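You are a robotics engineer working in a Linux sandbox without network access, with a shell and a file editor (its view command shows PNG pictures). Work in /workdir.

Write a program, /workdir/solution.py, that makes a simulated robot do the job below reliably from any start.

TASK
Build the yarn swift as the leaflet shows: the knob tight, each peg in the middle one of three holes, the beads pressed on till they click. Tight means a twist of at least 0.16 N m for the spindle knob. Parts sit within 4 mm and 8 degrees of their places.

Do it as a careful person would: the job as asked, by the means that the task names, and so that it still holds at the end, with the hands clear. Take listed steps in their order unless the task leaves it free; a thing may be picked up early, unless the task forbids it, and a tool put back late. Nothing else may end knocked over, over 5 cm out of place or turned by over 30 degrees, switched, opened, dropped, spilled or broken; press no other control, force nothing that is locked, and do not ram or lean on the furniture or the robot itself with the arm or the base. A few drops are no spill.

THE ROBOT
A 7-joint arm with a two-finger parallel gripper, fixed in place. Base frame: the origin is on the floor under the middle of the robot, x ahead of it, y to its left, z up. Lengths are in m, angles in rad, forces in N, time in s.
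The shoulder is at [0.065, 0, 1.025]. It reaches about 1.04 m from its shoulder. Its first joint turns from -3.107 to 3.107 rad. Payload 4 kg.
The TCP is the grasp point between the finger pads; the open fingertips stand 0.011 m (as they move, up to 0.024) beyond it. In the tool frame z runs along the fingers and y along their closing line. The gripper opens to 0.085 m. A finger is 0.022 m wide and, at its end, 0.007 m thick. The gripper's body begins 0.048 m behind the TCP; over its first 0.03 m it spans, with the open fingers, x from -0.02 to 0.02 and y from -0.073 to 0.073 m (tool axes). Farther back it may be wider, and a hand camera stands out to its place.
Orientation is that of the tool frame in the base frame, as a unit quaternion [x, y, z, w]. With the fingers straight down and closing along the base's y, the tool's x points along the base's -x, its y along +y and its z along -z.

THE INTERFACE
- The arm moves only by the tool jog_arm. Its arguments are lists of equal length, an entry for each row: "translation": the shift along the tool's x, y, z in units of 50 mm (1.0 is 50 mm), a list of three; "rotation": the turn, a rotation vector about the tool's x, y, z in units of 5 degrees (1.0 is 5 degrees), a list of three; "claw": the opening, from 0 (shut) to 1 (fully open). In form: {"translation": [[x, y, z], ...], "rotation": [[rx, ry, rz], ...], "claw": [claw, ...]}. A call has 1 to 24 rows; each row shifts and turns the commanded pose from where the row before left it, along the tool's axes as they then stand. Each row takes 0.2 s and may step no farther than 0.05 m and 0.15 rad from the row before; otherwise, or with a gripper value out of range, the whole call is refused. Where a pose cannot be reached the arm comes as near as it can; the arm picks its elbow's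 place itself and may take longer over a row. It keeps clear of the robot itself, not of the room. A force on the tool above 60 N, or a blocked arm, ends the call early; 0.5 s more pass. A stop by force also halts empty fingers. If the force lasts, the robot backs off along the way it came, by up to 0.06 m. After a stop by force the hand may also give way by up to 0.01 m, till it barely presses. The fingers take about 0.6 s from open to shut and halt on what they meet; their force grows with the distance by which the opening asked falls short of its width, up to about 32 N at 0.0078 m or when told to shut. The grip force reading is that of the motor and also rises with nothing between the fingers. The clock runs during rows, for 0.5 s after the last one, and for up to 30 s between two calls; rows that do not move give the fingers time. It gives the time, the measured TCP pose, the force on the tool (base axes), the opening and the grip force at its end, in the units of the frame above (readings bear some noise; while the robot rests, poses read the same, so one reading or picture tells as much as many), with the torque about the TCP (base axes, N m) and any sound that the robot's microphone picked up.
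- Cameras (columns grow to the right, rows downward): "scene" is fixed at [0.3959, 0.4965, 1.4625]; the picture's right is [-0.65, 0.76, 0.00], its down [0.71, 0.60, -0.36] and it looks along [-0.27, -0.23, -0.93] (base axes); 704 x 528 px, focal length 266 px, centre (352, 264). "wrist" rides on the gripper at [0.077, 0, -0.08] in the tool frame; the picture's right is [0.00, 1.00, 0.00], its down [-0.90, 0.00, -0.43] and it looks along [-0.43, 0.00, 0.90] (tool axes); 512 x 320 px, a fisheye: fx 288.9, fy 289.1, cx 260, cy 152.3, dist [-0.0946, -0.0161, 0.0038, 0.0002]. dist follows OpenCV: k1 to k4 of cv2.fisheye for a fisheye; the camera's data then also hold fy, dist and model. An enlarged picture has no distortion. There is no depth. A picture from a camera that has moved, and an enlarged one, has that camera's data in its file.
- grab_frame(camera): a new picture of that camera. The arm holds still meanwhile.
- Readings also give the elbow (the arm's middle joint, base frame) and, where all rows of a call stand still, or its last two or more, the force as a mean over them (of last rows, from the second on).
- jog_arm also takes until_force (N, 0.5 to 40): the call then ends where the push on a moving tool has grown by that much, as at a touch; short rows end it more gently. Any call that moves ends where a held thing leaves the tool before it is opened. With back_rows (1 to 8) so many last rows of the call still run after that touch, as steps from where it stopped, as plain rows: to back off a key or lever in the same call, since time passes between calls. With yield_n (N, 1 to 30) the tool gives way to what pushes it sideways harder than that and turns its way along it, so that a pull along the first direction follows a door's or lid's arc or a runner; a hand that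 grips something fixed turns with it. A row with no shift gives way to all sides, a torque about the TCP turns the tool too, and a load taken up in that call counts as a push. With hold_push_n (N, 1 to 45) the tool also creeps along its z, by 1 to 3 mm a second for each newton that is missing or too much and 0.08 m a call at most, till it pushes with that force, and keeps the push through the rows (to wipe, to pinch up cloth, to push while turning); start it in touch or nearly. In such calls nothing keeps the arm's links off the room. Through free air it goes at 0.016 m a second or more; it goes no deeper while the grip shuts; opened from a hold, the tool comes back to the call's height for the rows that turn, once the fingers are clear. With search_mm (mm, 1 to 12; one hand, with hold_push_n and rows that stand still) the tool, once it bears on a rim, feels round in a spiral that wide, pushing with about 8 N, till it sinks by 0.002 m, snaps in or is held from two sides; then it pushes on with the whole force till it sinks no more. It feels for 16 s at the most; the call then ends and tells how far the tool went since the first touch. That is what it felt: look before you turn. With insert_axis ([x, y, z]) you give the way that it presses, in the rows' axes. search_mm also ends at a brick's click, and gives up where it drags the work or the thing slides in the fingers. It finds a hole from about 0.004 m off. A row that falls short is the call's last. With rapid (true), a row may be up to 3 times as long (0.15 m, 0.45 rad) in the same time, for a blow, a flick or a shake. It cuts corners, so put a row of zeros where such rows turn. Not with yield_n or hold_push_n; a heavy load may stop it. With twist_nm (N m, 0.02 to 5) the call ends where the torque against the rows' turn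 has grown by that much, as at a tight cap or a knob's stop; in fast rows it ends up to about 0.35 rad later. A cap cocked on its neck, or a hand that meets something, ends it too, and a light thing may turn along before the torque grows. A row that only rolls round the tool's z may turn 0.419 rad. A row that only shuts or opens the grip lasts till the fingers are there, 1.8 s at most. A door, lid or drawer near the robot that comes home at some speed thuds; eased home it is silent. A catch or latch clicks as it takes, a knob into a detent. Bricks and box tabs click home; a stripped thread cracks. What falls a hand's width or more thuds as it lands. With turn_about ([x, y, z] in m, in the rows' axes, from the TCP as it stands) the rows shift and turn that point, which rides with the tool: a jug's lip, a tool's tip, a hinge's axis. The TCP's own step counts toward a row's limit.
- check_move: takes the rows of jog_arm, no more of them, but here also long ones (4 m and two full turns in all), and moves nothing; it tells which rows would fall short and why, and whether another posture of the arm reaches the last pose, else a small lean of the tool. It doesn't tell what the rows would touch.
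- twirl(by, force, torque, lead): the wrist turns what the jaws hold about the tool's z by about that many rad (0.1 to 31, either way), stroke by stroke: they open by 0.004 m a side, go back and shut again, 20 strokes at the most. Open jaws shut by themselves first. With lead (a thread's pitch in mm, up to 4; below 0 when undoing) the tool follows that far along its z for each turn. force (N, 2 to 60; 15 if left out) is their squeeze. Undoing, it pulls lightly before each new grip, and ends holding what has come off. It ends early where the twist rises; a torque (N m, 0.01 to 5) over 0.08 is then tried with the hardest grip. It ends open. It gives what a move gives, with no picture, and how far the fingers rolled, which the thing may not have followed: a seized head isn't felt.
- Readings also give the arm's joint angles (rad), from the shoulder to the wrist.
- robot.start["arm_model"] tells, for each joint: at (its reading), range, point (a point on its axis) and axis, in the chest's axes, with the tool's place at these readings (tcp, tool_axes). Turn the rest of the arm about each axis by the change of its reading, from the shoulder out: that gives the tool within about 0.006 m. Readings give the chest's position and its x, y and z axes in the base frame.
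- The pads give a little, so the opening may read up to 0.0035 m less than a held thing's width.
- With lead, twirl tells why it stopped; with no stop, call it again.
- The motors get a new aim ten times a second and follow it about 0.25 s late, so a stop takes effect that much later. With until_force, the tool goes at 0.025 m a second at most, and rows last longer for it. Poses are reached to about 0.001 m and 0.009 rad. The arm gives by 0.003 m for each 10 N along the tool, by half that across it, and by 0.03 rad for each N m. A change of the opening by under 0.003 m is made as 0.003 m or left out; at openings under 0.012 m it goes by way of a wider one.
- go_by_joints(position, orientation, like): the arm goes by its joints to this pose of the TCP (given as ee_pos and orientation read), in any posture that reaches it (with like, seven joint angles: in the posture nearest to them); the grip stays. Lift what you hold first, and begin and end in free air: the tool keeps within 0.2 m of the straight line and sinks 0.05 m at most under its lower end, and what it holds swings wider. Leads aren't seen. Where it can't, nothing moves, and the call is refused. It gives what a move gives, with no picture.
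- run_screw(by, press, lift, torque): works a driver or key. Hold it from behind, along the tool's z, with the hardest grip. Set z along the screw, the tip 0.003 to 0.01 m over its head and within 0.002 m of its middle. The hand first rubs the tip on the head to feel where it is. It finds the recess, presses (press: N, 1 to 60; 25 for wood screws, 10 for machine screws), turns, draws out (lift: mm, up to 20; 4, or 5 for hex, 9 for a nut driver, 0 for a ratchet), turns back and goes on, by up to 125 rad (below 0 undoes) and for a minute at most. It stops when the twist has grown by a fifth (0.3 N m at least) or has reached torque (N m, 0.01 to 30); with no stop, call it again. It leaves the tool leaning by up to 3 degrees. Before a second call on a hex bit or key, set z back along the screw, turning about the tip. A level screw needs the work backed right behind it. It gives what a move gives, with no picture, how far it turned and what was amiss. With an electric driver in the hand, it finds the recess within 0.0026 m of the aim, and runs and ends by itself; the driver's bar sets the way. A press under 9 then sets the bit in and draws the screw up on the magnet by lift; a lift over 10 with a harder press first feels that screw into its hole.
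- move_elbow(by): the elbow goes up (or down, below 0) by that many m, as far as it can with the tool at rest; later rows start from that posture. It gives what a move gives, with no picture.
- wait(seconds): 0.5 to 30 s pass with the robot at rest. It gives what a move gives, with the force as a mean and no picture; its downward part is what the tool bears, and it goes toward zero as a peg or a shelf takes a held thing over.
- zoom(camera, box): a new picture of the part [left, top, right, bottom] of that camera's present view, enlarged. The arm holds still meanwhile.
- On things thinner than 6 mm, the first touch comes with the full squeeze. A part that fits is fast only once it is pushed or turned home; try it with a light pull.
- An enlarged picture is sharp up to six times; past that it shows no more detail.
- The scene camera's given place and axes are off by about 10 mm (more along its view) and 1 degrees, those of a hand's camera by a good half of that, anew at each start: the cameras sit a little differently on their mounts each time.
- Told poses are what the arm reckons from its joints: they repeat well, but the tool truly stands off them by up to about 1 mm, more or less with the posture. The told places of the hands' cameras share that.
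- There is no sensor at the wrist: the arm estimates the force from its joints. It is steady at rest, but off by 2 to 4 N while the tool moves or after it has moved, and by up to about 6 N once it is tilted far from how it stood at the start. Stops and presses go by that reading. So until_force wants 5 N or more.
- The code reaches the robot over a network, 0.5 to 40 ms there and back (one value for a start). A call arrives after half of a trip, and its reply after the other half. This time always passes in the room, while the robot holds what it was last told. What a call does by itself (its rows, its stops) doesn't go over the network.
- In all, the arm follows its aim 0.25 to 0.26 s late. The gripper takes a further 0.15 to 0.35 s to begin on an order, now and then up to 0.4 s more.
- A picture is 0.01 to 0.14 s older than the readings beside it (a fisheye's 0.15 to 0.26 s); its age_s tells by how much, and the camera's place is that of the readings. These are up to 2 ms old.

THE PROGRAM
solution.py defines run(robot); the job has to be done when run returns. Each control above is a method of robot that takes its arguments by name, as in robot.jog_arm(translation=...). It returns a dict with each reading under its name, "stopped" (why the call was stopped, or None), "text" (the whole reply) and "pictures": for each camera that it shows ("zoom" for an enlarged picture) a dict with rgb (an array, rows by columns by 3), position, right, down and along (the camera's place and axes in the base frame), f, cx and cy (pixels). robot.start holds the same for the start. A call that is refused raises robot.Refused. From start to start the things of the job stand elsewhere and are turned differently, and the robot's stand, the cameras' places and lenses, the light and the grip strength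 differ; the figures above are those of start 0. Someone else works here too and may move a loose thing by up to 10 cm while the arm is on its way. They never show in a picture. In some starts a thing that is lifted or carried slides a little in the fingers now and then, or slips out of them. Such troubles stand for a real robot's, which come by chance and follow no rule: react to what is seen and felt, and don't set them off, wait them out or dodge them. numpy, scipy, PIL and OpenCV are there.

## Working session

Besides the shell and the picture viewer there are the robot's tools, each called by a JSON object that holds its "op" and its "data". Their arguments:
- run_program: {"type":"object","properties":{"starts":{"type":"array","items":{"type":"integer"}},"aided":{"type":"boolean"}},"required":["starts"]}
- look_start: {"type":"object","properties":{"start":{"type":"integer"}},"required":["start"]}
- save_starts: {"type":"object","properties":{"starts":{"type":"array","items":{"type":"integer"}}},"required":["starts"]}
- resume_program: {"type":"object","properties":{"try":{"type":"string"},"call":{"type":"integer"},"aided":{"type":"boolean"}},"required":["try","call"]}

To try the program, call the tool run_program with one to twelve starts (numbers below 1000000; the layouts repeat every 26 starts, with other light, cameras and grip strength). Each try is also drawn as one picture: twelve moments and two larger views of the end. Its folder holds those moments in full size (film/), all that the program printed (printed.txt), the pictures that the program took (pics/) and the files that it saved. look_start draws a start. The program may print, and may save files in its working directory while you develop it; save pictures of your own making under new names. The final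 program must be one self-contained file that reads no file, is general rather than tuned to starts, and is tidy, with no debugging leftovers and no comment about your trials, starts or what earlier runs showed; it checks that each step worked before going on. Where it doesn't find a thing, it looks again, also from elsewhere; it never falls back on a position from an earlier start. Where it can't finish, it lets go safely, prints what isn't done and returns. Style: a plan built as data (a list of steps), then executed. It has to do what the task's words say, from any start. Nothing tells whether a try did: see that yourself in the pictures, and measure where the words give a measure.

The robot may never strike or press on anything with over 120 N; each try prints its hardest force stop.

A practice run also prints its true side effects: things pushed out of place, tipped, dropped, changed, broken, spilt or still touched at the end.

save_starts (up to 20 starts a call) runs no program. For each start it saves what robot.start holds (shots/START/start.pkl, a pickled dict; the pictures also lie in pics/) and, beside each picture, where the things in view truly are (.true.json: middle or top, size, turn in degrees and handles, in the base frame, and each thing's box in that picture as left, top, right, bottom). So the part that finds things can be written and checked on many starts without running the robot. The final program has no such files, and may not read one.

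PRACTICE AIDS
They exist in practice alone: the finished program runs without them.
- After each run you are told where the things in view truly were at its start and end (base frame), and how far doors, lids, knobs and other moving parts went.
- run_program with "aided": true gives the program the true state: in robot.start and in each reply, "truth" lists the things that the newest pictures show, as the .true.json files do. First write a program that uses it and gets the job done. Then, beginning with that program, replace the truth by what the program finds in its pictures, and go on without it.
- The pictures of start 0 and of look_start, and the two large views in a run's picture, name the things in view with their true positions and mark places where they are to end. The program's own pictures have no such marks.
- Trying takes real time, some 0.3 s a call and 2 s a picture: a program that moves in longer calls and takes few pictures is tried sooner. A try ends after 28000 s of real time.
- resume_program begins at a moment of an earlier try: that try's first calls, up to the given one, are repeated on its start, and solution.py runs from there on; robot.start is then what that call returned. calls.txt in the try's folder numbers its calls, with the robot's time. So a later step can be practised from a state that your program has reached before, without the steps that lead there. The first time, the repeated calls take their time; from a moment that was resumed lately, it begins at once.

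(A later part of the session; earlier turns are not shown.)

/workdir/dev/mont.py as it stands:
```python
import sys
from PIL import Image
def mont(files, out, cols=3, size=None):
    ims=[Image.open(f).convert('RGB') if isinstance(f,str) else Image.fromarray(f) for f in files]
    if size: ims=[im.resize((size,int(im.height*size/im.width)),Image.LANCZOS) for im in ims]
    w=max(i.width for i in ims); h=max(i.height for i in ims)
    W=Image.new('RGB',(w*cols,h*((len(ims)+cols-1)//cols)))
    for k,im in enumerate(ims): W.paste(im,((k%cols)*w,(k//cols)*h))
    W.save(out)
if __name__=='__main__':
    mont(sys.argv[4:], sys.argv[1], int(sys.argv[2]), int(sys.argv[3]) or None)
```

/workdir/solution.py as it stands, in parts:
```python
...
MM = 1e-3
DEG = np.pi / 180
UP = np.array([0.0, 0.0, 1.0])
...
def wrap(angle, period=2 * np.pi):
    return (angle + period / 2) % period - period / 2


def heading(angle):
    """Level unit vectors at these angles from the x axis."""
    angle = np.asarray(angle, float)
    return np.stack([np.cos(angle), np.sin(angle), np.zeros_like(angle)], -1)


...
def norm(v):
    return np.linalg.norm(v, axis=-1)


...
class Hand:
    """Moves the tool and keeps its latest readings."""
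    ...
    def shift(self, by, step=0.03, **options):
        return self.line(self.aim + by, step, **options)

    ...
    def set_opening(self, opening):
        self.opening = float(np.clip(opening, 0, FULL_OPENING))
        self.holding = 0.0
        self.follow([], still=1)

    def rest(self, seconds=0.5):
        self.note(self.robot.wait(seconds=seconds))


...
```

View /tmp/m.jpg

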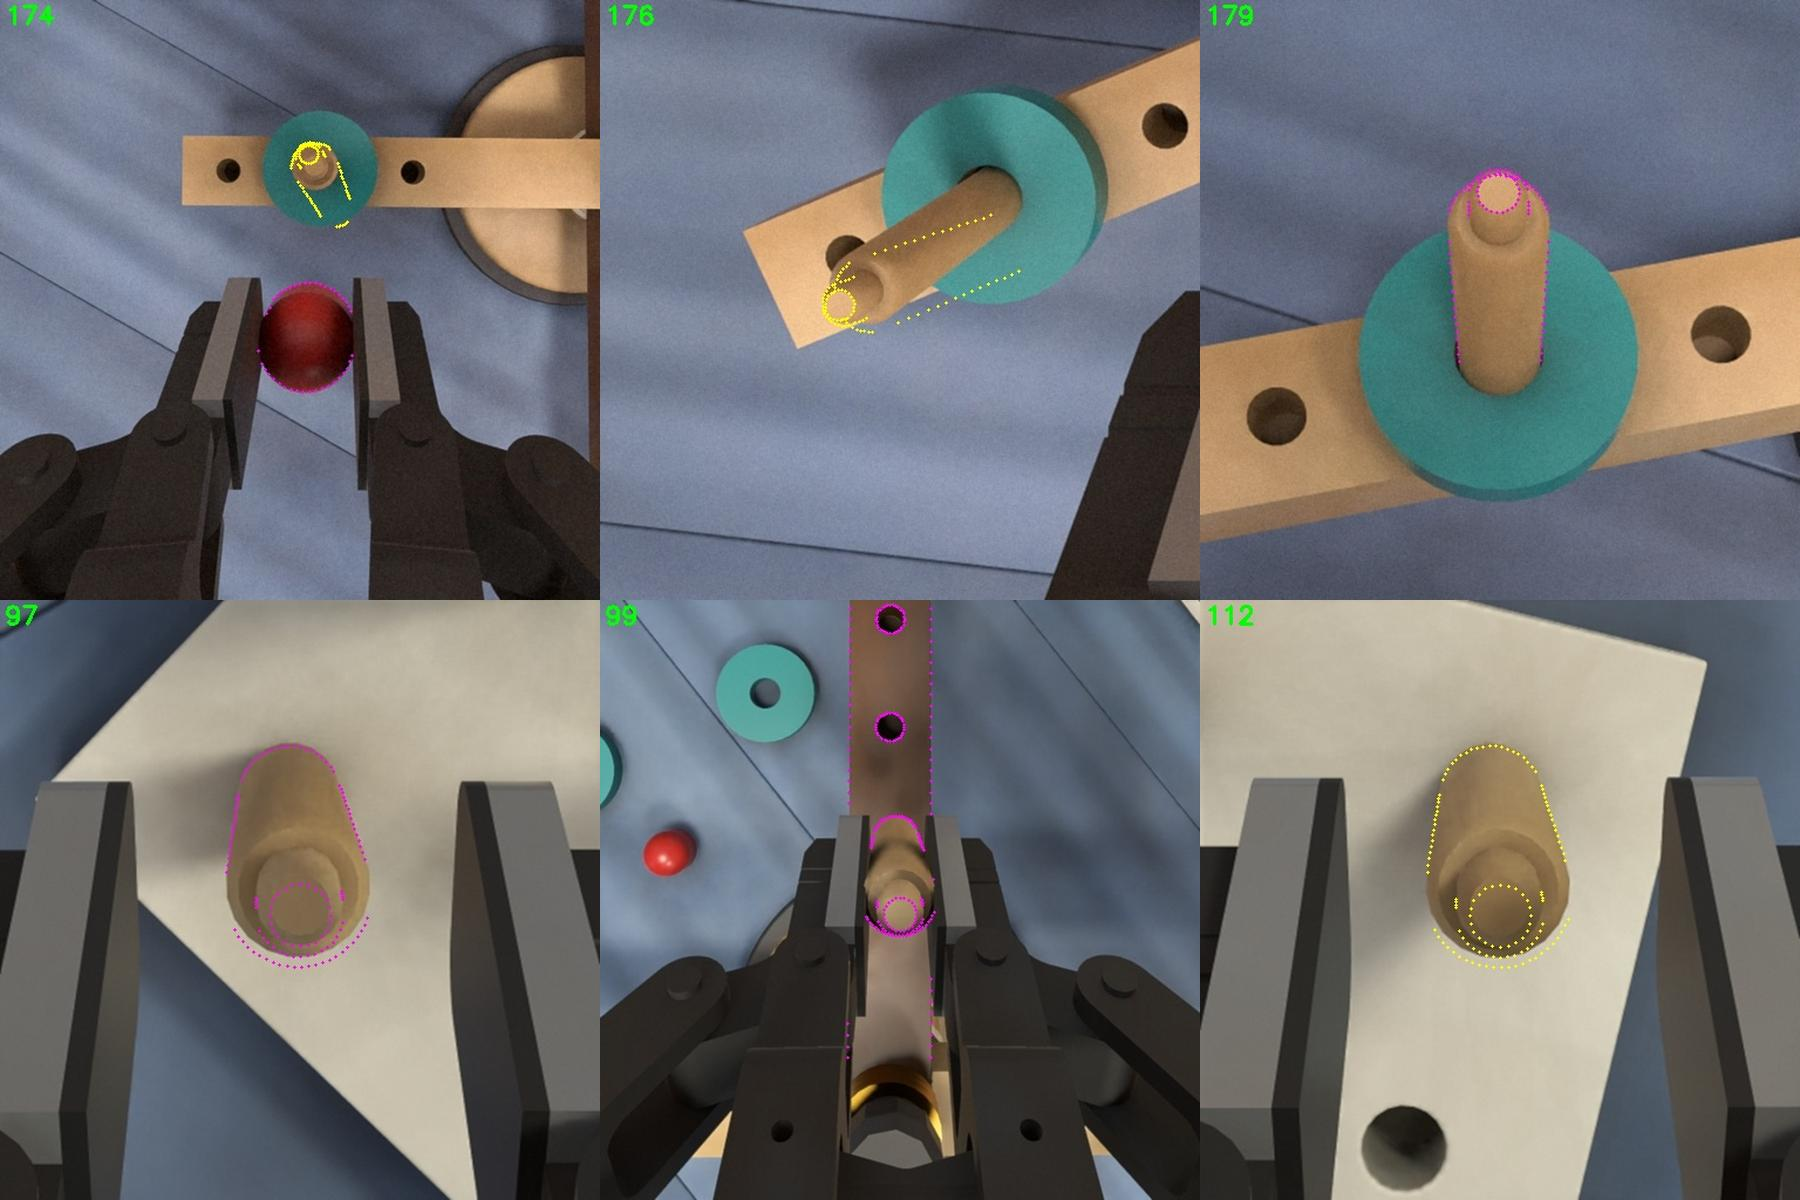

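```bash
cd /workdir; d=runs/041_start4; awk '/== peg 4 in/{f=1} f' $d/log.txt | sed 's/ el \[.*q \[[^]]*\]//' | grep -v "^   t" | cut -c1-160 | head -60; grep -n " 80[0-9]\.\| 81[0-4]\." $d/calls.txt | cut -c1-260; ls $d/pics | tail -5; cat dev/e13.py
```

```text
== peg 4 in its middle hole  t=933
   v127 yarn peg q0.08 n98 at [640.89 161.06   4.92] d [ 0.47 -5.17  0.22] rot [0. 0. 0.]
   v127 yarn peg q0.12 n98 at [615.34 122.35   4.85] d [-1.23  0.06  0.15] rot [0. 0. 0.]
   v127 yarn peg q0.02 n98 at [594.25 185.07   4.71] d [-2.23 -5.02  0.01] rot [0. 0. 0.]
   v127 yarn peg q0.04 n98 at [570.61 143.39   4.7 ] d [-2.01 -2.75 -0.  ] rot [0. 0. 0.]
   v128 yarn peg q0.11 n104 at [637.08 163.38   4.38] d [-3.34 -2.85 -0.32] rot [0. 0. 0.]
   v128 yarn peg q0.09 n104 at [613.49 122.47   4.93] d [-3.08  0.18  0.23] rot [0. 0. 0.]
   v128 yarn peg q0.12 n104 at [594.48 187.94   5.15] d [-1.99 -2.14  0.45] rot [0. 0. 0.]
   v128 yarn peg q0.30 n104 at [580.06 148.24  35.66] d [ 7.43  2.1  30.96] rot [0. 0. 0.]
   v129 yarn peg q0.05 n98 at [638.08 170.64   4.2 ] d [-2.34  4.4  -0.5 ] rot [0. 0. 0.]
   v129 yarn peg q0.01 n98 at [612.69 122.75   4.7 ] d [-3.88  0.46 -0.  ] rot [0. 0. 0.]
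   v129 yarn peg q0.11 n98 at [597.62 191.81   4.89] d [1.14 1.72 0.19] rot [0. 0. 0.]
   v129 yarn peg q0.02 n98 at [572.02 149.77   4.7 ] d [-0.6   3.62  0.  ] rot [0. 0. 0.]
   v130 yarn peg q0.37 n91 at [307.27 307.7    4.61] d [-6.63  4.78 -2.39] rot [0.   0.   2.34]
   v130 yarn peg q0.39 n110 at [225.81 389.83   5.01] d [-4.67 -4.1  -1.99] rot [0.   0.   2.36]
   v131 yarn peg q0.04 n98 at [631.65 166.75   4.19] d [-8.77  0.52 -0.51] rot [0. 0. 0.]
   v131 yarn peg q0.01 n98 at [614.07 125.46   4.7 ] d [-2.5   3.16 -0.  ] rot [0. 0. 0.]
   v131 yarn peg q0.09 n98 at [594.95 192.77   3.66] d [-1.53  2.68 -1.04] rot [0. 0. 0.]
   v131 yarn peg q0.05 n98 at [569.8  148.89   4.56] d [-2.82  2.75 -0.14] rot [0. 0. 0.]
   v132 yarn peg q0.00 n0 at [640.42 166.23   4.7 ] d [0. 0. 0.] rot [0. 0. 0.]
   v132 yarn peg q0.00 n0 at [616.57 122.29   4.7 ] d [0. 0. 0.] rot [0. 0. 0.]
   v132 yarn peg q0.00 n0 at [596.48 190.09   4.7 ] d [0. 0. 0.] rot [0. 0. 0.]
   v132 yarn peg q0.09 n22 at [568.83 145.16   4.7 ] d [-3.8  -0.98  0.  ] rot [0. 0. 0.]
   v133 yarn peg q0.01 n98 at [639.82 163.94   4.7 ] d [-0.6  -2.29 -0.  ] rot [0. 0. 0.]
   v133 yarn peg q0.07 n98 at [612.29 122.08   5.23] d [-4.28 -0.21  0.53] rot [0. 0. 0.]
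   v133 yarn peg q0.02 n98 at [593.35 187.95   4.7 ] d [-3.13 -2.14  0.  ] rot [0. 0. 0.]
   v133 yarn peg q0.30 n98 at [570.62 141.42  18.23] d [-2.   -4.73 13.53] rot [0. 0. 0.]
   v134 yarn peg q0.04 n98 at [627.71 168.21   4.72] d [-12.71   1.97   0.02] rot [0. 0. 0.]
   v134 yarn peg q0.01 n98 at [615.7  124.57   4.7 ] d [-0.87  2.28  0.  ] rot [0. 0. 0.]
   v134 yarn peg q0.06 n98 at [593.06 188.18   4.68] d [-3.42 -1.9  -0.02] rot [0. 0. 0.]
   v134 yarn peg q0.26 n98 at [564.8  151.78  24.55] d [-7.83  5.64 19.85] rot [0. 0. 0.]
   v135 yarn peg q0.00 n0 at [640.42 166.23   4.7 ] d [0. 0. 0.] rot [0. 0. 0.]
   v135 yarn peg q0.00 n0 at [616.57 122.29   4.7 ] d [0. 0. 0.] rot [0. 0. 0.]
   v135 yarn peg q0.19 n47 at [594.67 194.52   4.21] d [-1.81  4.43 -0.49] rot [0. 0. 0.]
   v135 yarn peg q0.04 n50 at [573.14 144.15   4.71] d [ 0.52 -1.99  0.01] rot [0. 0. 0.]
   v136 yarn peg q0.00 n0 at [640.42 166.23   4.7 ] d [0. 0. 0.] rot [0. 0. 0.]
   v136 yarn peg q0.00 n0 at [616.57 122.29   4.7 ] d [0. 0. 0.] rot [0. 0. 0.]
   v136 yarn peg q0.00 n0 at [596.48 190.09   4.7 ] d [0. 0. 0.] rot [0. 0. 0.]
   v136 yarn peg q0.12 n16 at [576.13 148.17   4.7 ] d [3.51 2.03 0.  ] rot [0. 0. 0.]
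peg 4 in its middle hole: the yarn peg is nowhere to be seen
Not done: peg 4 in its middle hole; check the pegs; disc 1 over its peg; disc 2 over its peg; disc 3 over its peg; disc 4 over its peg; bead 1 on its peg; bead 
487:487 801.6 s jog_arm
488:488 802.9 s jog_arm
489:489 804.0 s jog_arm
490:490 805.1 s jog_arm
491:491 807.4 s jog_arm
492:492 808.8 s jog_arm
493:493 809.8 s wait
494:494 809.8 s grab_frame
495:495 811.0 s jog_arm
496:496 813.1 s jog_arm
497:497 814.1 s wait
498:498 814.1 s grab_frame
718_zoom.png
721_wrist.json
721_wrist.png
723_zoom.json
723_zoom.png
def run(robot):
    Hand.note = _n
    h = Hand(robot); h.opening = 0.0
    p0 = h.pose; X, Y = flat(p0.R[:, 0]) / norm(flat(p0.R[:, 0])), p0.R[:, 1]
    axis = p0.p + .7 * MM * Y + 3.7 * MM * X
    hold = p0.into(axis - .7 * MM * Y)
    def rel(): d = (h.pose.out(hold) - axis) / MM; return '(%.1f %.1f z%.1f)' % (d @ X, d @ Y, d[2])
    def tr():
        T = robot.grab_frame(camera='scene')['truth'] + robot.grab_frame(camera='wrist')['truth']
        g = lambda n: [t for t in T if t['name'] == n][0]
        return np.array(g('swift base')['centre'][:2]) * 1000, g('swift base')['yaw'], g('ball bearing')['yaw']
    for yaw in (6, 12, 18, 24, 30, 36, 42, -6, -12, -18, -24, -30):
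        h.aim = h.pose
        h.line(Pose(at_height(h.pose.p, p0.p[2] + .010), h.pose.R), .003, still=2); s = 'up F %s' % h.force
        goal = about(axis, yaw * DEG) @ (p0 + .7 * MM * Y) + .010 * UP
        h.follow(straight(h.aim, goal, .002)[:0] + [about(axis, a) @ (p0 + .7 * MM * Y) + .010 * UP for a in np.linspace(wrap(yaw_and_lean(h.pose.R)[0] - yaw_and_lean(p0.R)[0]), yaw * DEG, 8)], still=2)
        h.settle(goal, hold, within=.3 * MM); s += ' at ' + rel()
        ok = h.shift((p0.p[2] - .010 - h.aim.p[2]) * UP, .002, until_force=6); s += ' -> %s %s' % (rel(), 'ok' if ok else 'STOP')
        print(yaw, s, h.force, *tr())
```

View /workdir/runs/041_start4/film.png

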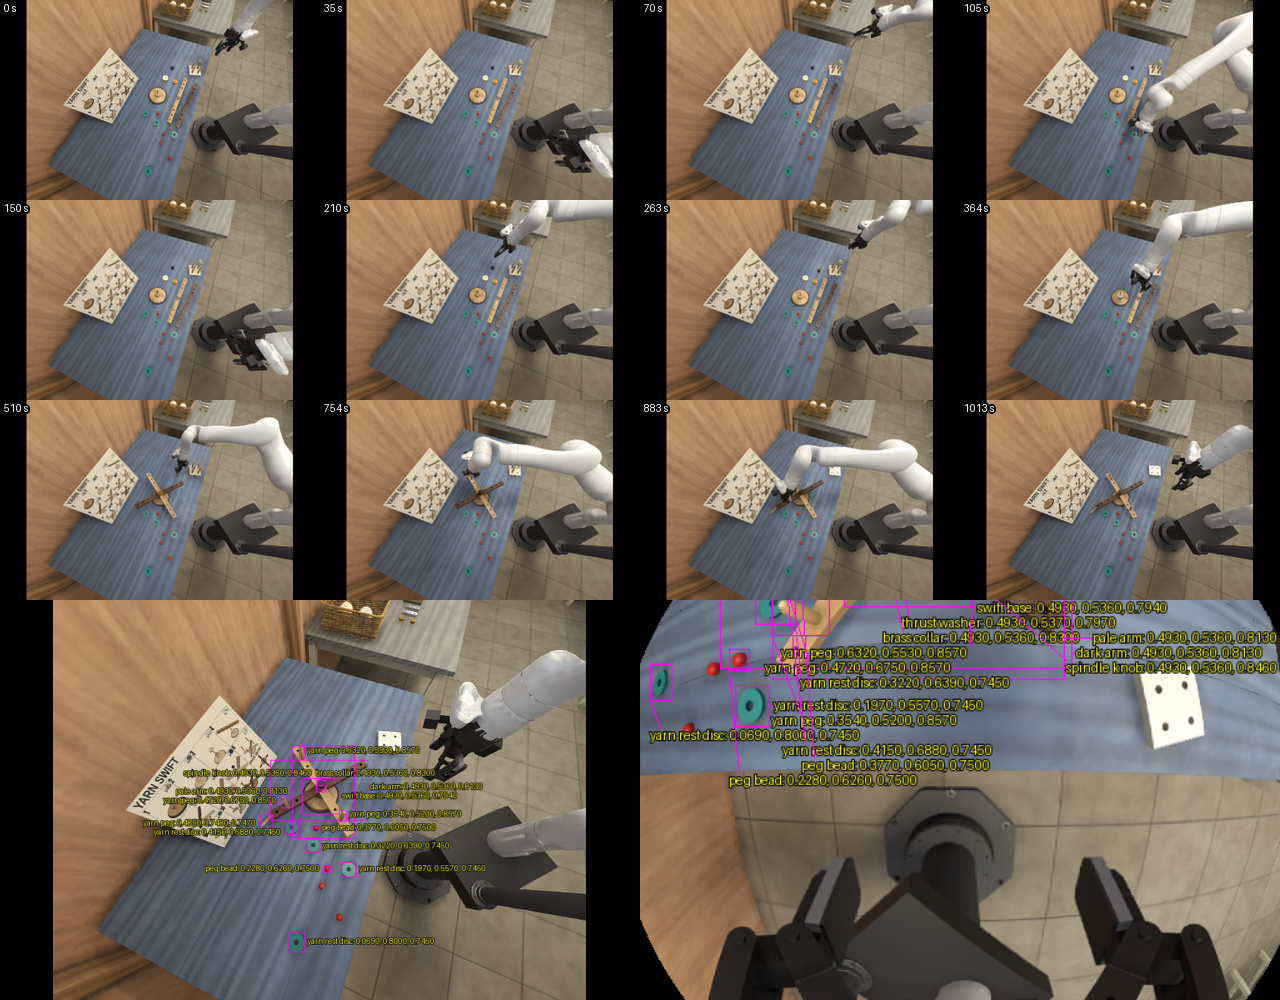

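```bash
cd /workdir; cat > dev/e14.py <<'EOF'
def run(robot):
    Hand.note = _n
    h = Hand(robot); h.opening = 0.0
    p0 = h.pose
    def tr(s):
        T = robot.grab_frame(camera='wrist')['truth']
        P = min([t for t in T if t['name'] == 'yarn peg'], key=lambda t: norm(np.subtract(t['centre'], (.474, .675, .857))), default=None)
        print(s, 't%.1f' % h.reply['time_s'], h.pose.p / MM, h.force, 'w%.1f' % (h.width / MM), P and (P['centre'], P['tilt']), [(t['yaw'], t['tilt']) for t in T if 'arm' in t['name']], h.heard)
    tr('start')
    VARIANT
    h.set_opening(.025); tr('opened')
    h.rest(1); tr('rest')
    h.shift(.06 * UP, .008); tr('up')
    h.rest(1); tr('rest')
EOF
mkexp(){ cat dev/p[1-6].py dev/dbg.py > solution.py; sed "s/VARIANT/$1/" dev/e14.py >> solution.py; }; mkexp "pass"; declare -f mkexp > dev/mkexp.sh
```

```text
(no output)
```

{"op": "resume_program", "data": {"try": "041_start4", "call": 493, "aided": true}}

```text
start 4: the program ran to its end; ended at 817 s after 9 calls; force stops 0; side effects: none; picture: runs/042_start4/film.png
truly, at the start (base frame, m): swift base middle [0.517, 0.55, 0.794], turned 38.0 degrees; ball bearing middle [0.675, 0.048, 0.745], turned 83.0 degrees; thrust washer middle [0.645, 0.423, 0.744], turned -6.0 degrees; brass collar middle [0.578, 0.363, 0.746], turned 10.0 degrees; pale arm middle [0.424, 0.414, 0.751], turned -46.0 degrees; dark arm middle [0.361, 0.365, 0.751], turned -51.0 degrees; yarn peg middle [0.573, 0.146, 0.795], turned 152.0 degrees; yarn rest disc middle [0.197, 0.557, 0.745], turned -109.0 degrees; yarn peg middle [0.596, 0.19, 0.795], turned 152.0 degrees; yarn rest disc middle [0.069, 0.8, 0.745], turned -29.0 degrees; yarn peg middle [0.616, 0.122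, 0.795], turned 152.0 degrees; yarn rest disc middle [0.322, 0.639, 0.745], turned -107.0 degrees; yarn peg middle [0.64, 0.166, 0.795], turned 152.0 degrees; yarn rest disc middle [0.415, 0.688, 0.745], turned 166.0 degrees; spindle knob middle [0.717, 0.32, 0.749], turned 150.0 degrees; peg bead middle [0.377, 0.605, 0.75], turned -36.0 degrees
truly, at the end (base frame, m): swift base middle [0.493, 0.536, 0.794], turned 34.0 degrees; thrust washer middle [0.493, 0.537, 0.797], turned 15.0 degrees; brass collar middle [0.493, 0.536, 0.83], turned -72.0 degrees; pale arm middle [0.493, 0.537, 0.813], turned -173.0 degrees; dark arm middle [0.493, 0.537, 0.813], turned -82.0 degrees; yarn rest disc middle [0.197, 0.557, 0.745], turned -109.0 degrees; yarn peg middle [0.485, 0.748, 0.747], turned 27.0 degrees; yarn rest disc middle [0.069, 0.8, 0.745], turned -29.0 degrees; yarn peg middle [0.616, 0.122, 0.795], turned 151.0 degrees; yarn rest disc middle [0.322, 0.639, 0.745], turned -107.0 degrees; yarn peg middle [0.64, 0.166, 0.795], turned 151.0 degrees; yarn rest disc middle [0.415, 0.688, 0.745], turned 166.0 degrees; spindle knob middle [0.493, 0.536, 0.846], turned 179.0 degrees; peg bead middle [0.377, 0.605, 0.75], turned -36.0 degrees; peg bead middle [0.228, 0.626, 0.75], turned 15.0 degrees; peg bead middle [0.185, 0.665, 0.75], turned -44.0 degrees
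start t809.8 [477.7 669.2 886.8] [ 0.4 -0.3  3. ] w13.6 ([0.477, 0.676, 0.855], 0) [(-174.0, 0), (-83.0, 1)] 
opened t810.9 [477.7 669.1 886.7] [0.6 0.  2.3] w25.5 ([0.472, 0.676, 0.858], 2) [(-173.0, 0), (-81.0, 0)] 
rest t812.5 [477.7 669.2 886.8] [ 0.5 -0.1  2.3] w25.5 ([0.485, 0.748, 0.747], 90) [(-173.0, 0), (-82.0, 0)] thud
up t815.4 [477.8 668.6 945.7] [-0.7  1.3 -0.6] w25.5 ([0.485, 0.748, 0.747], 90) [(-173.0, 0), (-82.0, 0)] thud
rest t816.9 [477.8 668.6 945.7] [-0.7  1.5 -0.3] w25.5 ([0.485, 0.748, 0.747], 90) [(-173.0, 0), (-82.0, 0)] thud
```

```bash
cd /workdir; cat > dev/e15.py <<'EOF'
import time
def run(robot):
    Hand.note = _n
    h = Hand(robot); h.opening = 0.0
    def tr(s):
        r = robot.grab_frame(camera='wrist'); T = r['truth']
        P = min([t for t in T if t['name'] == 'yarn peg'], key=lambda t: norm(np.subtract(t['centre'], (.474, .675, .857))), default=None)
        print(s, P and (P['centre'], P['tilt'], P['yaw']), [(t['centre'], t['yaw'], t['tilt']) for t in T if 'arm' in t['name']], h.heard)
    tr('start')
    h.set_opening(.025); tr('opened')
    for k in range(26):
        time.sleep(.05); tr(k)
EOF
cat dev/p[1-6].py dev/dbg.py dev/e15.py > solution.py
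```

```text
(no output)
```

{"op": "resume_program", "data": {"try": "041_start4", "call": 493, "aided": true}}

```text
start 4: the program ran to its end; ended at 813 s after 29 calls; force stops 0; side effects: none; picture: runs/043_start4/film.png
truly, at the start (base frame, m): swift base middle [0.517, 0.55, 0.794], turned 38.0 degrees; ball bearing middle [0.675, 0.048, 0.745], turned 83.0 degrees; thrust washer middle [0.645, 0.423, 0.744], turned -6.0 degrees; brass collar middle [0.578, 0.363, 0.746], turned 10.0 degrees; pale arm middle [0.424, 0.414, 0.751], turned -46.0 degrees; dark arm middle [0.361, 0.365, 0.751], turned -51.0 degrees; yarn peg middle [0.573, 0.146, 0.795], turned 152.0 degrees; yarn rest disc middle [0.197, 0.557, 0.745], turned -109.0 degrees; yarn peg middle [0.596, 0.19, 0.795], turned 152.0 degrees; yarn rest disc middle [0.069, 0.8, 0.745], turned -29.0 degrees; yarn peg middle [0.616, 0.122, 0.795], turned 152.0 degrees; yarn rest disc middle [0.322, 0.639, 0.745], turned -107.0 degrees; yarn peg middle [0.64, 0.166, 0.795], turned 152.0 degrees; yarn rest disc middle [0.415, 0.688, 0.745], turned 166.0 degrees; spindle knob middle [0.717, 0.32, 0.749], turned 150.0 degrees; peg bead middle [0.377, 0.605, 0.75], turned -36.0 degrees
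truly, at the end (base frame, m): swift base middle [0.493, 0.536, 0.794], turned 34.0 degrees; brass collar middle [0.493, 0.536, 0.83], turned -72.0 degrees; pale arm middle [0.493, 0.537, 0.813], turned -173.0 degrees; dark arm middle [0.493, 0.537, 0.813], turned -82.0 degrees; yarn peg middle [0.632, 0.553, 0.857], turned 159.0 degrees; yarn rest disc middle [0.197, 0.557, 0.745], turned -109.0 degrees; yarn peg middle [0.485, 0.748, 0.747], turned 27.0 degrees; yarn rest disc middle [0.069, 0.8, 0.745], turned -29.0 degrees; yarn rest disc middle [0.322, 0.639, 0.745], turned -107.0 degrees; yarn rest disc middle [0.415, 0.688, 0.745], turned 166.0 degrees; spindle knob middle [0.493, 0.536, 0.846], turned 179.0 degrees; peg bead middle [0.377, 0.605, 0.75], turned -36.0 degrees; peg bead middle [0.228, 0.626, 0.75], turned 15.0 degrees; peg bead middle [0.185, 0.665, 0.75], turned -44.0 degrees; peg bead middle [0.076, 0.649, 0.75], turned 0.0 degrees; leaflet middle [0.656, 0.856, 0.873], turned -46.0 degrees
31, 86.0) [([0.493, 0.537, 0.813], -173.0, 0), ([0.493, 0.537, 0.813], -82.0, 0)] 
4 ([0.466, 0.757, 0.807], 142, 87.0) [([0.493, 0.537, 0.813], -173.0, 0), ([0.493, 0.537, 0.813], -82.0, 0)] 
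5 ([0.465, 0.768, 0.798], 146, 69.0) [([0.493, 0.537, 0.813], -173.0, 0), ([0.493, 0.537, 0.813], -82.0, 0)] 
6 ([0.467, 0.77, 0.785], 148, 49.0) [([0.493, 0.537, 0.813], -173.0, 0), ([0.493, 0.537, 0.813], -82.0, 0)] 
7 ([0.471, 0.768, 0.785], 145, 50.0) [([0.493, 0.537, 0.813], -173.0, 0), ([0.493, 0.537, 0.813], -82.0, 0)] 
8 ([0.48, 0.754, 0.761], 110, 38.0) [([0.493, 0.537, 0.813], -173.0, 0), ([0.493, 0.537, 0.813], -82.0, 0)] 
9 ([0.483, 0.75, 0.758], 106, 36.0) [([0.493, 0.537, 0.813], -173.0, 0), ([0.493, 0.537, 0.813], -82.0, 0)] 
10 ([0.484, 0.748, 0.749], 90, 27.0) [([0.493, 0.537, 0.813], -173.0, 0), ([0.493, 0.537, 0.813], -82.0, 0)] 
11 ([0.485, 0.748, 0.748], 88, 26.0) [([0.493, 0.537, 0.813], -173.0, 0), ([0.493, 0.537, 0.813], -82.0, 0)] 
12 ([0.485, 0.748, 0.747], 91, 27.0) [([0.493, 0.537, 0.813], -173.0, 0), ([0.493, 0.537, 0.813], -82.0, 0)] 
13 ([0.485, 0.748, 0.747], 90, 27.0) [([0.493, 0.537, 0.813], -173.0, 0), ([0.493, 0.537, 0.813], -82.0, 0)] 
14 ([0.485, 0.748, 0.747], 90, 27.0) [([0.493, 0.537, 0.813], -173.0, 0), ([0.493, 0.537, 0.813], -82.0, 0)] 
15 ([0.485, 0.748, 0.747], 90, 27.0) [([0.493, 0.537, 0.813], -173.0, 0), ([0.493, 0.537, 0.813], -82.0, 0)] 
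16 ([0.485, 0.748, 0.747], 90, 27.0) [([0.493, 0.537, 0.813], -173.0, 0), ([0.493, 0.537, 0.813], -82.0, 0)] 
17 ([0.485, 0.748, 0.747], 90, 27.0) [([0.493, 0.537, 0.813], -173.0, 0), ([0.493, 0.537, 0.813], -82.0, 0)] 
18 ([0.485, 0.748, 0.747], 90, 27.0) [([0.493, 0.537, 0.813], -173.0, 0), ([0.493, 0.537, 0.813], -82.0, 0)] 
19 ([0.485, 0.748, 0.747], 90, 27.0) [([0.493, 0.537, 0.813], -173.0, 0), ([0.493, 0.537, 0.813], -82.0, 0)] 
20 ([0.485, 0.748, 0.747], 90, 27.0) [([0.493, 0.537, 0.813], -173.0, 0), ([0.493, 0.537, 0.813], -82.0, 0)] 
21 ([0.485, 0.748, 0.747], 90, 27.0) [([0.493, 0.537, 0.813], -173.0, 0), ([0.493, 0.537, 0.813], -82.0, 0)] 
22 ([0.485, 0.748, 0.747], 90, 27.0) [([0.493, 0.537, 0.813], -173.0, 0), ([0.493, 0.537, 0.813], -82.0, 0)] 
23 ([0.485, 0.748, 0.747], 90, 27.0) [([0.493, 0.537, 0.813], -173.0, 0), ([0.493, 0.537, 0.813], -82.0, 0)] 
24 ([0.485, 0.748, 0.747], 90, 27.0) [([0.493, 0.537, 0.813], -173.0, 0), ([0.493, 0.537, 0.813], -82.0, 0)] 
25 ([0.485, 0.748, 0.747], 90, 27.0) [([0.493, 0.537, 0.813], -173.0, 0), ([0.493, 0.537, 0.813], -82.0, 0)]
```

```bash
cd /workdir; head -7 runs/043_start4/printed.txt; cd runs/043_start4/pics; ls | head -12; cd /workdir; python3 dev/mont.py /tmp/m.jpg 3 640 $(ls runs/043_start4/pics/*wrist.png | head -6)
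```

```text
start ([0.477, 0.676, 0.855], 0, -127.0) [([0.493, 0.537, 0.813], -174.0, 0), ([0.493, 0.537, 0.813], -83.0, 1)] 
opened ([0.472, 0.673, 0.858], 2, -96.0) [([0.493, 0.537, 0.813], -173.0, 0), ([0.493, 0.537, 0.813], -81.0, 0)] 
0 ([0.47, 0.692, 0.868], 21, -98.0) [([0.493, 0.537, 0.813], -173.0, 0), ([0.493, 0.537, 0.813], -82.0, 0)] 
1 ([0.467, 0.717, 0.847], 65, -114.0) [([0.493, 0.537, 0.813], -173.0, 0), ([0.493, 0.537, 0.813], -82.0, 0)] 
2 ([0.467, 0.728, 0.841], 108, 103.0) [([0.493, 0.537, 0.813], -173.0, 0), ([0.493, 0.537, 0.813], -82.0, 0)] 
3 ([0.467, 0.738, 0.83], 131, 86.0) [([0.493, 0.537, 0.813], -173.0, 0), ([0.493, 0.537, 0.813], -82.0, 0)] 
4 ([0.466, 0.757, 0.807], 142, 87.0) [([0.493, 0.537, 0.813], -173.0, 0), ([0.493, 0.537, 0.813], -82.0, 0)] 
547_wrist.json
547_wrist.png
549_wrist.json
549_wrist.png
550_wrist.json
550_wrist.png
551_wrist.json
551_wrist.png
552_wrist.json
552_wrist.png
553_wrist.json
553_wrist.png
```

View /tmp/m.jpg

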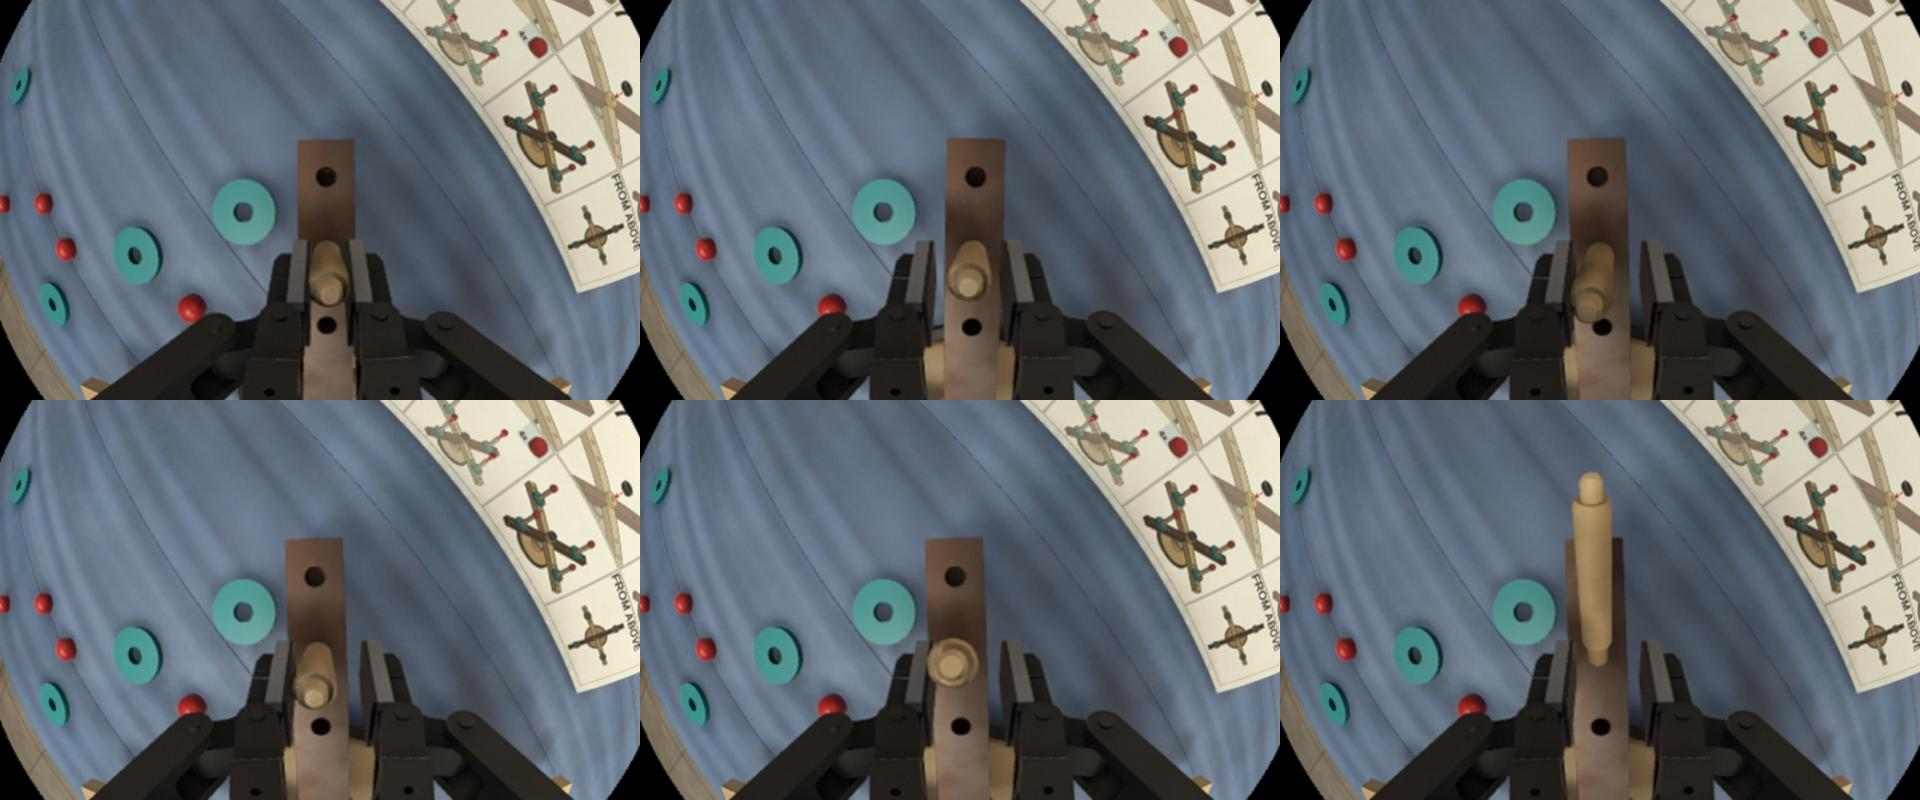

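```bash
cd /workdir; cat > dev/e16.py <<'EOF'
def run(robot):
    Hand.note = _n
    h = Hand(robot); h.opening = 0.0
    home = h.pose + 2 * MM * UP
    out = heading(97 * DEG)
    def tr():
        T = robot.grab_frame(camera='wrist')['truth']
        P = min([t for t in T if t['name'] == 'yarn peg'], key=lambda t: norm(np.subtract(t['centre'], (.474, .675, .857))), default=None)
        A = [t for t in T if t['name'] == 'dark arm'][0]
        return P['centre'][2], P['yaw'], P['tilt'], A['yaw'], A['tilt']
    def go(p):
        for _ in range(3):
            miss = p - h.pose.p
            if norm(miss) < .35 * MM: break
            h.shift(miss, .002, still=2)
    for dz, dr in TRIALS:
        go(home.p + dz * MM * UP); 
        if dr: h.shift(dr * MM * out, still=2)
        a = tr(); f = h.force
        h.set_opening(OPEN); h.rest(1); b = tr()
        print('dz', dz, 'dr', dr, 'z', a[0], 'armtilt', a[4], 'dF', f - h.force, 'spin', wrap(b[1] - a[1], 360), 'turn', b[3] - a[3], 'end', b[0], h.heard, flush=True)
        if b[0] < .85: return
        h.set_opening(.025); go(home.p); h.set_opening(0); h.rest()
EOF
cat dev/p[1-6].py dev/dbg.py > solution.py; sed "s/TRIALS/[(z, r) for z in (0, 1, 2, -1, 3) for r in (0, .7, -.7, 0, 1.5, -1.5)] + [(z, 0) for z in (-2,-2,-2,4,4,4,-3,-3,-3)]/; s/OPEN/.025/" dev/e16.py >> solution.py
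```

```text
(no output)
```

{"op": "resume_program", "data": {"try": "041_start4", "call": 493, "aided": true}}

```text
start 4: the program ran to its end; ended at 1289 s after 498 calls; force stops 0; side effects: sw peg2 is still touched; picture: runs/044_start4/film.png
truly, at the start (base frame, m): swift base middle [0.517, 0.55, 0.794], turned 38.0 degrees; ball bearing middle [0.675, 0.048, 0.745], turned 83.0 degrees; thrust washer middle [0.645, 0.423, 0.744], turned -6.0 degrees; brass collar middle [0.578, 0.363, 0.746], turned 10.0 degrees; pale arm middle [0.424, 0.414, 0.751], turned -46.0 degrees; dark arm middle [0.361, 0.365, 0.751], turned -51.0 degrees; yarn peg middle [0.573, 0.146, 0.795], turned 152.0 degrees; yarn rest disc middle [0.197, 0.557, 0.745], turned -109.0 degrees; yarn peg middle [0.596, 0.19, 0.795], turned 152.0 degrees; yarn rest disc middle [0.069, 0.8, 0.745], turned -29.0 degrees; yarn peg middle [0.616, 0.122, 0.795], turned 152.0 degrees; yarn rest disc middle [0.322, 0.639, 0.745], turned -107.0 degrees; yarn peg middle [0.64, 0.166, 0.795], turned 152.0 degrees; yarn rest disc middle [0.415, 0.688, 0.745], turned 166.0 degrees; spindle knob middle [0.717, 0.32, 0.749], turned 150.0 degrees; peg bead middle [0.377, 0.605, 0.75], turned -36.0 degrees
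truly, at the end (base frame, m): swift base middle [0.493, 0.536, 0.794], turned 34.0 degrees; brass collar middle [0.492, 0.536, 0.83], turned -72.0 degrees; pale arm middle [0.492, 0.536, 0.813], turned -172.0 degrees; dark arm middle [0.492, 0.536, 0.813], turned -83.0 degrees; yarn peg middle [0.631, 0.557, 0.858], turned 168.0 degrees; yarn rest disc middle [0.197, 0.557, 0.745], turned -109.0 degrees; yarn peg middle [0.476, 0.675, 0.858], turned -129.0 degrees; yarn rest disc middle [0.069, 0.8, 0.745], turned -29.0 degrees; yarn rest disc middle [0.322, 0.639, 0.745], turned -107.0 degrees; yarn rest disc middle [0.415, 0.688, 0.745], turned 166.0 degrees; spindle knob middle [0.493, 0.536, 0.846], turned 179.0 degrees; peg bead middle [0.377, 0.605, 0.75], turned -36.0 degrees; peg bead middle [0.228, 0.626, 0.75], turned 15.0 degrees; peg bead middle [0.185, 0.665, 0.75], turned -44.0 degrees; peg bead middle [0.076, 0.649, 0.75], turned 0.0 degrees; leaflet middle [0.656, 0.856, 0.873], turned -46.0 degrees
 
dz 1 dr 0.7 z 0.859 armtilt 0 dF [0.1 0.3 0.1] spin -1.0 turn 0.0 end 0.857 
dz 1 dr -0.7 z 0.858 armtilt 0 dF [-0.1  0.4  0.1] spin 0.0 turn 0.0 end 0.857 
dz 1 dr 0 z 0.858 armtilt 0 dF [-0.2  0.5  0.1] spin 0.0 turn 0.0 end 0.857 
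dz 1 dr 1.5 z 0.86 armtilt 0 dF [-0.5 -0.6  0.9] spin -1.0 turn 0.0 end 0.857 
dz 1 dr -1.5 z 0.859 armtilt 0 dF [-0.1 -0.1 -0.3] spin 0.0 turn 0.0 end 0.857 
dz 2 dr 0 z 0.859 armtilt 0 dF [-0.4 -0.1  0. ] spin 0.0 turn 0.0 end 0.857 
dz 2 dr 0.7 z 0.859 armtilt 0 dF [-0.6 -3.9 -2.8] spin 0.0 turn 0.0 end 0.857 
dz 2 dr -0.7 z 0.859 armtilt 0 dF [ 0.5 -1.  -0.6] spin 0.0 turn 0.0 end 0.857 
dz 2 dr 0 z 0.86 armtilt 0 dF [-0.1 -0.2 -0.1] spin 0.0 turn 0.0 end 0.857 
dz 2 dr 1.5 z 0.86 armtilt 0 dF [ 2.4 -3.4  1.1] spin 0.0 turn 0.0 end 0.857 
dz 2 dr -1.5 z 0.86 armtilt 0 dF [-0.2  0.5 -0.4] spin 0.0 turn 0.0 end 0.857 
dz -1 dr 0 z 0.856 armtilt 1 dF [-0.1  0.2  0.4] spin 0.0 turn 0.0 end 0.857 
dz -1 dr 0.7 z 0.857 armtilt 0 dF [ 0.1 -0.3  0.4] spin 0.0 turn 0.0 end 0.857 
dz -1 dr -0.7 z 0.857 armtilt 0 dF [-0.3 -0.1  1.3] spin 0.0 turn 0.0 end 0.857 
dz -1 dr 0 z 0.857 armtilt 0 dF [-0.7 -0.5  0.1] spin 0.0 turn 0.0 end 0.857 
dz -1 dr 1.5 z 0.856 armtilt 1 dF [ 0.  -0.7  0.2] spin 0.0 turn 0.0 end 0.857 
dz -1 dr -1.5 z 0.857 armtilt 0 dF [0.2 0.  0. ] spin 0.0 turn 1.0 end 0.857 
dz 3 dr 0 z 0.861 armtilt 0 dF [-0.1  0.  -0.3] spin 0.0 turn 0.0 end 0.857 
dz 3 dr 0.7 z 0.861 armtilt 0 dF [-0.3  0.  -0.1] spin 0.0 turn 0.0 end 0.857 
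dz 3 dr -0.7 z 0.861 armtilt 0 dF [-0.5  1.8 -1.7] spin 0.0 turn 0.0 end 0.857 
dz 3 dr 0 z 0.861 armtilt 0 dF [0.2 0.1 0. ] spin 0.0 turn 0.0 end 0.857 
dz 3 dr 1.5 z 0.86 armtilt 0 dF [-0.1 -0.2 -0.2] spin 0.0 turn 0.0 end 0.857 
dz 3 dr -1.5 z 0.862 armtilt 0 dF [0.2 0.3 0.1] spin 0.0 turn 0.0 end 0.857 
dz -2 dr 0 z 0.855 armtilt 1 dF [0.1 0.3 0.4] spin 1.0 turn 0.0 end 0.857 
dz -2 dr 0 z 0.855 armtilt 1 dF [ 0.   0.  -0.1] spin 1.0 turn -1.0 end 0.857 
dz -2 dr 0 z 0.855 armtilt 1 dF [1.1 0.3 1.2] spin 2.0 turn 0.0 end 0.857 
dz 4 dr 0 z 0.861 armtilt 0 dF [-0.2  0.5  0.3] spin -2.0 turn 0.0 end 0.857 
dz 4 dr 0 z 0.861 armtilt 0 dF [0.1 0.1 0. ] spin -1.0 turn 0.0 end 0.857 
dz 4 dr 0 z 0.862 armtilt 0 dF [-0.1  0.   0.2] spin -1.0 turn 1.0 end 0.857 
dz -3 dr 0 z 0.854 armtilt 2 dF [ 0.2 -0.6  1. ] spin 0.0 turn 1.0 end 0.857 
dz -3 dr 0 z 0.854 armtilt 2 dF [-0.2 -0.6  1. ] spin -2.0 turn 0.0 end 0.857 
dz -3 dr 0 z 0.854 armtilt 2 dF [-0.4 -0.8  1.7] spin 1.0 turn -1.0 end 0.857
```

```bash
cd /workdir; cat runs/044_start4/printed.txt
```

```text
dz 0 dr 0 z 0.857 armtilt 0 dF [-0.1 -0.7  0.4] spin 0.0 turn 0.0 end 0.857 
dz 0 dr 0.7 z 0.857 armtilt 0 dF [ 0.   0.9 -0.9] spin 0.0 turn 0.0 end 0.857 
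dz 0 dr -0.7 z 0.858 armtilt 0 dF [0.  0.2 0.2] spin 0.0 turn 0.0 end 0.857 
dz 0 dr 0 z 0.858 armtilt 0 dF [ 0.5 -0.4  1.2] spin 0.0 turn 0.0 end 0.857 
dz 0 dr 1.5 z 0.858 armtilt 0 dF [-0.1 -2.   0.7] spin 0.0 turn 0.0 end 0.857 
dz 0 dr -1.5 z 0.858 armtilt 0 dF [-0.4 -0.4  1.4] spin 0.0 turn 0.0 end 0.857 
dz 1 dr 0 z 0.859 armtilt 0 dF [0.9 1.4 0.7] spin 0.0 turn 0.0 end 0.857 
dz 1 dr 0.7 z 0.859 armtilt 0 dF [0.1 0.3 0.1] spin -1.0 turn 0.0 end 0.857 
dz 1 dr -0.7 z 0.858 armtilt 0 dF [-0.1  0.4  0.1] spin 0.0 turn 0.0 end 0.857 
dz 1 dr 0 z 0.858 armtilt 0 dF [-0.2  0.5  0.1] spin 0.0 turn 0.0 end 0.857 
dz 1 dr 1.5 z 0.86 armtilt 0 dF [-0.5 -0.6  0.9] spin -1.0 turn 0.0 end 0.857 
dz 1 dr -1.5 z 0.859 armtilt 0 dF [-0.1 -0.1 -0.3] spin 0.0 turn 0.0 end 0.857 
dz 2 dr 0 z 0.859 armtilt 0 dF [-0.4 -0.1  0. ] spin 0.0 turn 0.0 end 0.857 
dz 2 dr 0.7 z 0.859 armtilt 0 dF [-0.6 -3.9 -2.8] spin 0.0 turn 0.0 end 0.857 
dz 2 dr -0.7 z 0.859 armtilt 0 dF [ 0.5 -1.  -0.6] spin 0.0 turn 0.0 end 0.857 
dz 2 dr 0 z 0.86 armtilt 0 dF [-0.1 -0.2 -0.1] spin 0.0 turn 0.0 end 0.857 
dz 2 dr 1.5 z 0.86 armtilt 0 dF [ 2.4 -3.4  1.1] spin 0.0 turn 0.0 end 0.857 
dz 2 dr -1.5 z 0.86 armtilt 0 dF [-0.2  0.5 -0.4] spin 0.0 turn 0.0 end 0.857 
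dz -1 dr 0 z 0.856 armtilt 1 dF [-0.1  0.2  0.4] spin 0.0 turn 0.0 end 0.857 
dz -1 dr 0.7 z 0.857 armtilt 0 dF [ 0.1 -0.3  0.4] spin 0.0 turn 0.0 end 0.857 
dz -1 dr -0.7 z 0.857 armtilt 0 dF [-0.3 -0.1  1.3] spin 0.0 turn 0.0 end 0.857 
dz -1 dr 0 z 0.857 armtilt 0 dF [-0.7 -0.5  0.1] spin 0.0 turn 0.0 end 0.857 
dz -1 dr 1.5 z 0.856 armtilt 1 dF [ 0.  -0.7  0.2] spin 0.0 turn 0.0 end 0.857 
dz -1 dr -1.5 z 0.857 armtilt 0 dF [0.2 0.  0. ] spin 0.0 turn 1.0 end 0.857 
dz 3 dr 0 z 0.861 armtilt 0 dF [-0.1  0.  -0.3] spin 0.0 turn 0.0 end 0.857 
dz 3 dr 0.7 z 0.861 armtilt 0 dF [-0.3  0.  -0.1] spin 0.0 turn 0.0 end 0.857 
dz 3 dr -0.7 z 0.861 armtilt 0 dF [-0.5  1.8 -1.7] spin 0.0 turn 0.0 end 0.857 
dz 3 dr 0 z 0.861 armtilt 0 dF [0.2 0.1 0. ] spin 0.0 turn 0.0 end 0.857 
dz 3 dr 1.5 z 0.86 armtilt 0 dF [-0.1 -0.2 -0.2] spin 0.0 turn 0.0 end 0.857 
dz 3 dr -1.5 z 0.862 armtilt 0 dF [0.2 0.3 0.1] spin 0.0 turn 0.0 end 0.857 
dz -2 dr 0 z 0.855 armtilt 1 dF [0.1 0.3 0.4] spin 1.0 turn 0.0 end 0.857 
dz -2 dr 0 z 0.855 armtilt 1 dF [ 0.   0.  -0.1] spin 1.0 turn -1.0 end 0.857 
dz -2 dr 0 z 0.855 armtilt 1 dF [1.1 0.3 1.2] spin 2.0 turn 0.0 end 0.857 
dz 4 dr 0 z 0.861 armtilt 0 dF [-0.2  0.5  0.3] spin -2.0 turn 0.0 end 0.857 
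dz 4 dr 0 z 0.861 armtilt 0 dF [0.1 0.1 0. ] spin -1.0 turn 0.0 end 0.857 
dz 4 dr 0 z 0.862 armtilt 0 dF [-0.1  0.   0.2] spin -1.0 turn 1.0 end 0.857 
dz -3 dr 0 z 0.854 armtilt 2 dF [ 0.2 -0.6  1. ] spin 0.0 turn 1.0 end 0.857 
dz -3 dr 0 z 0.854 armtilt 2 dF [-0.2 -0.6  1. ] spin -2.0 turn 0.0 end 0.857 
dz -3 dr 0 z 0.854 armtilt 2 dF [-0.4 -0.8  1.7] spin 1.0 turn -1.0 end 0.857 
```

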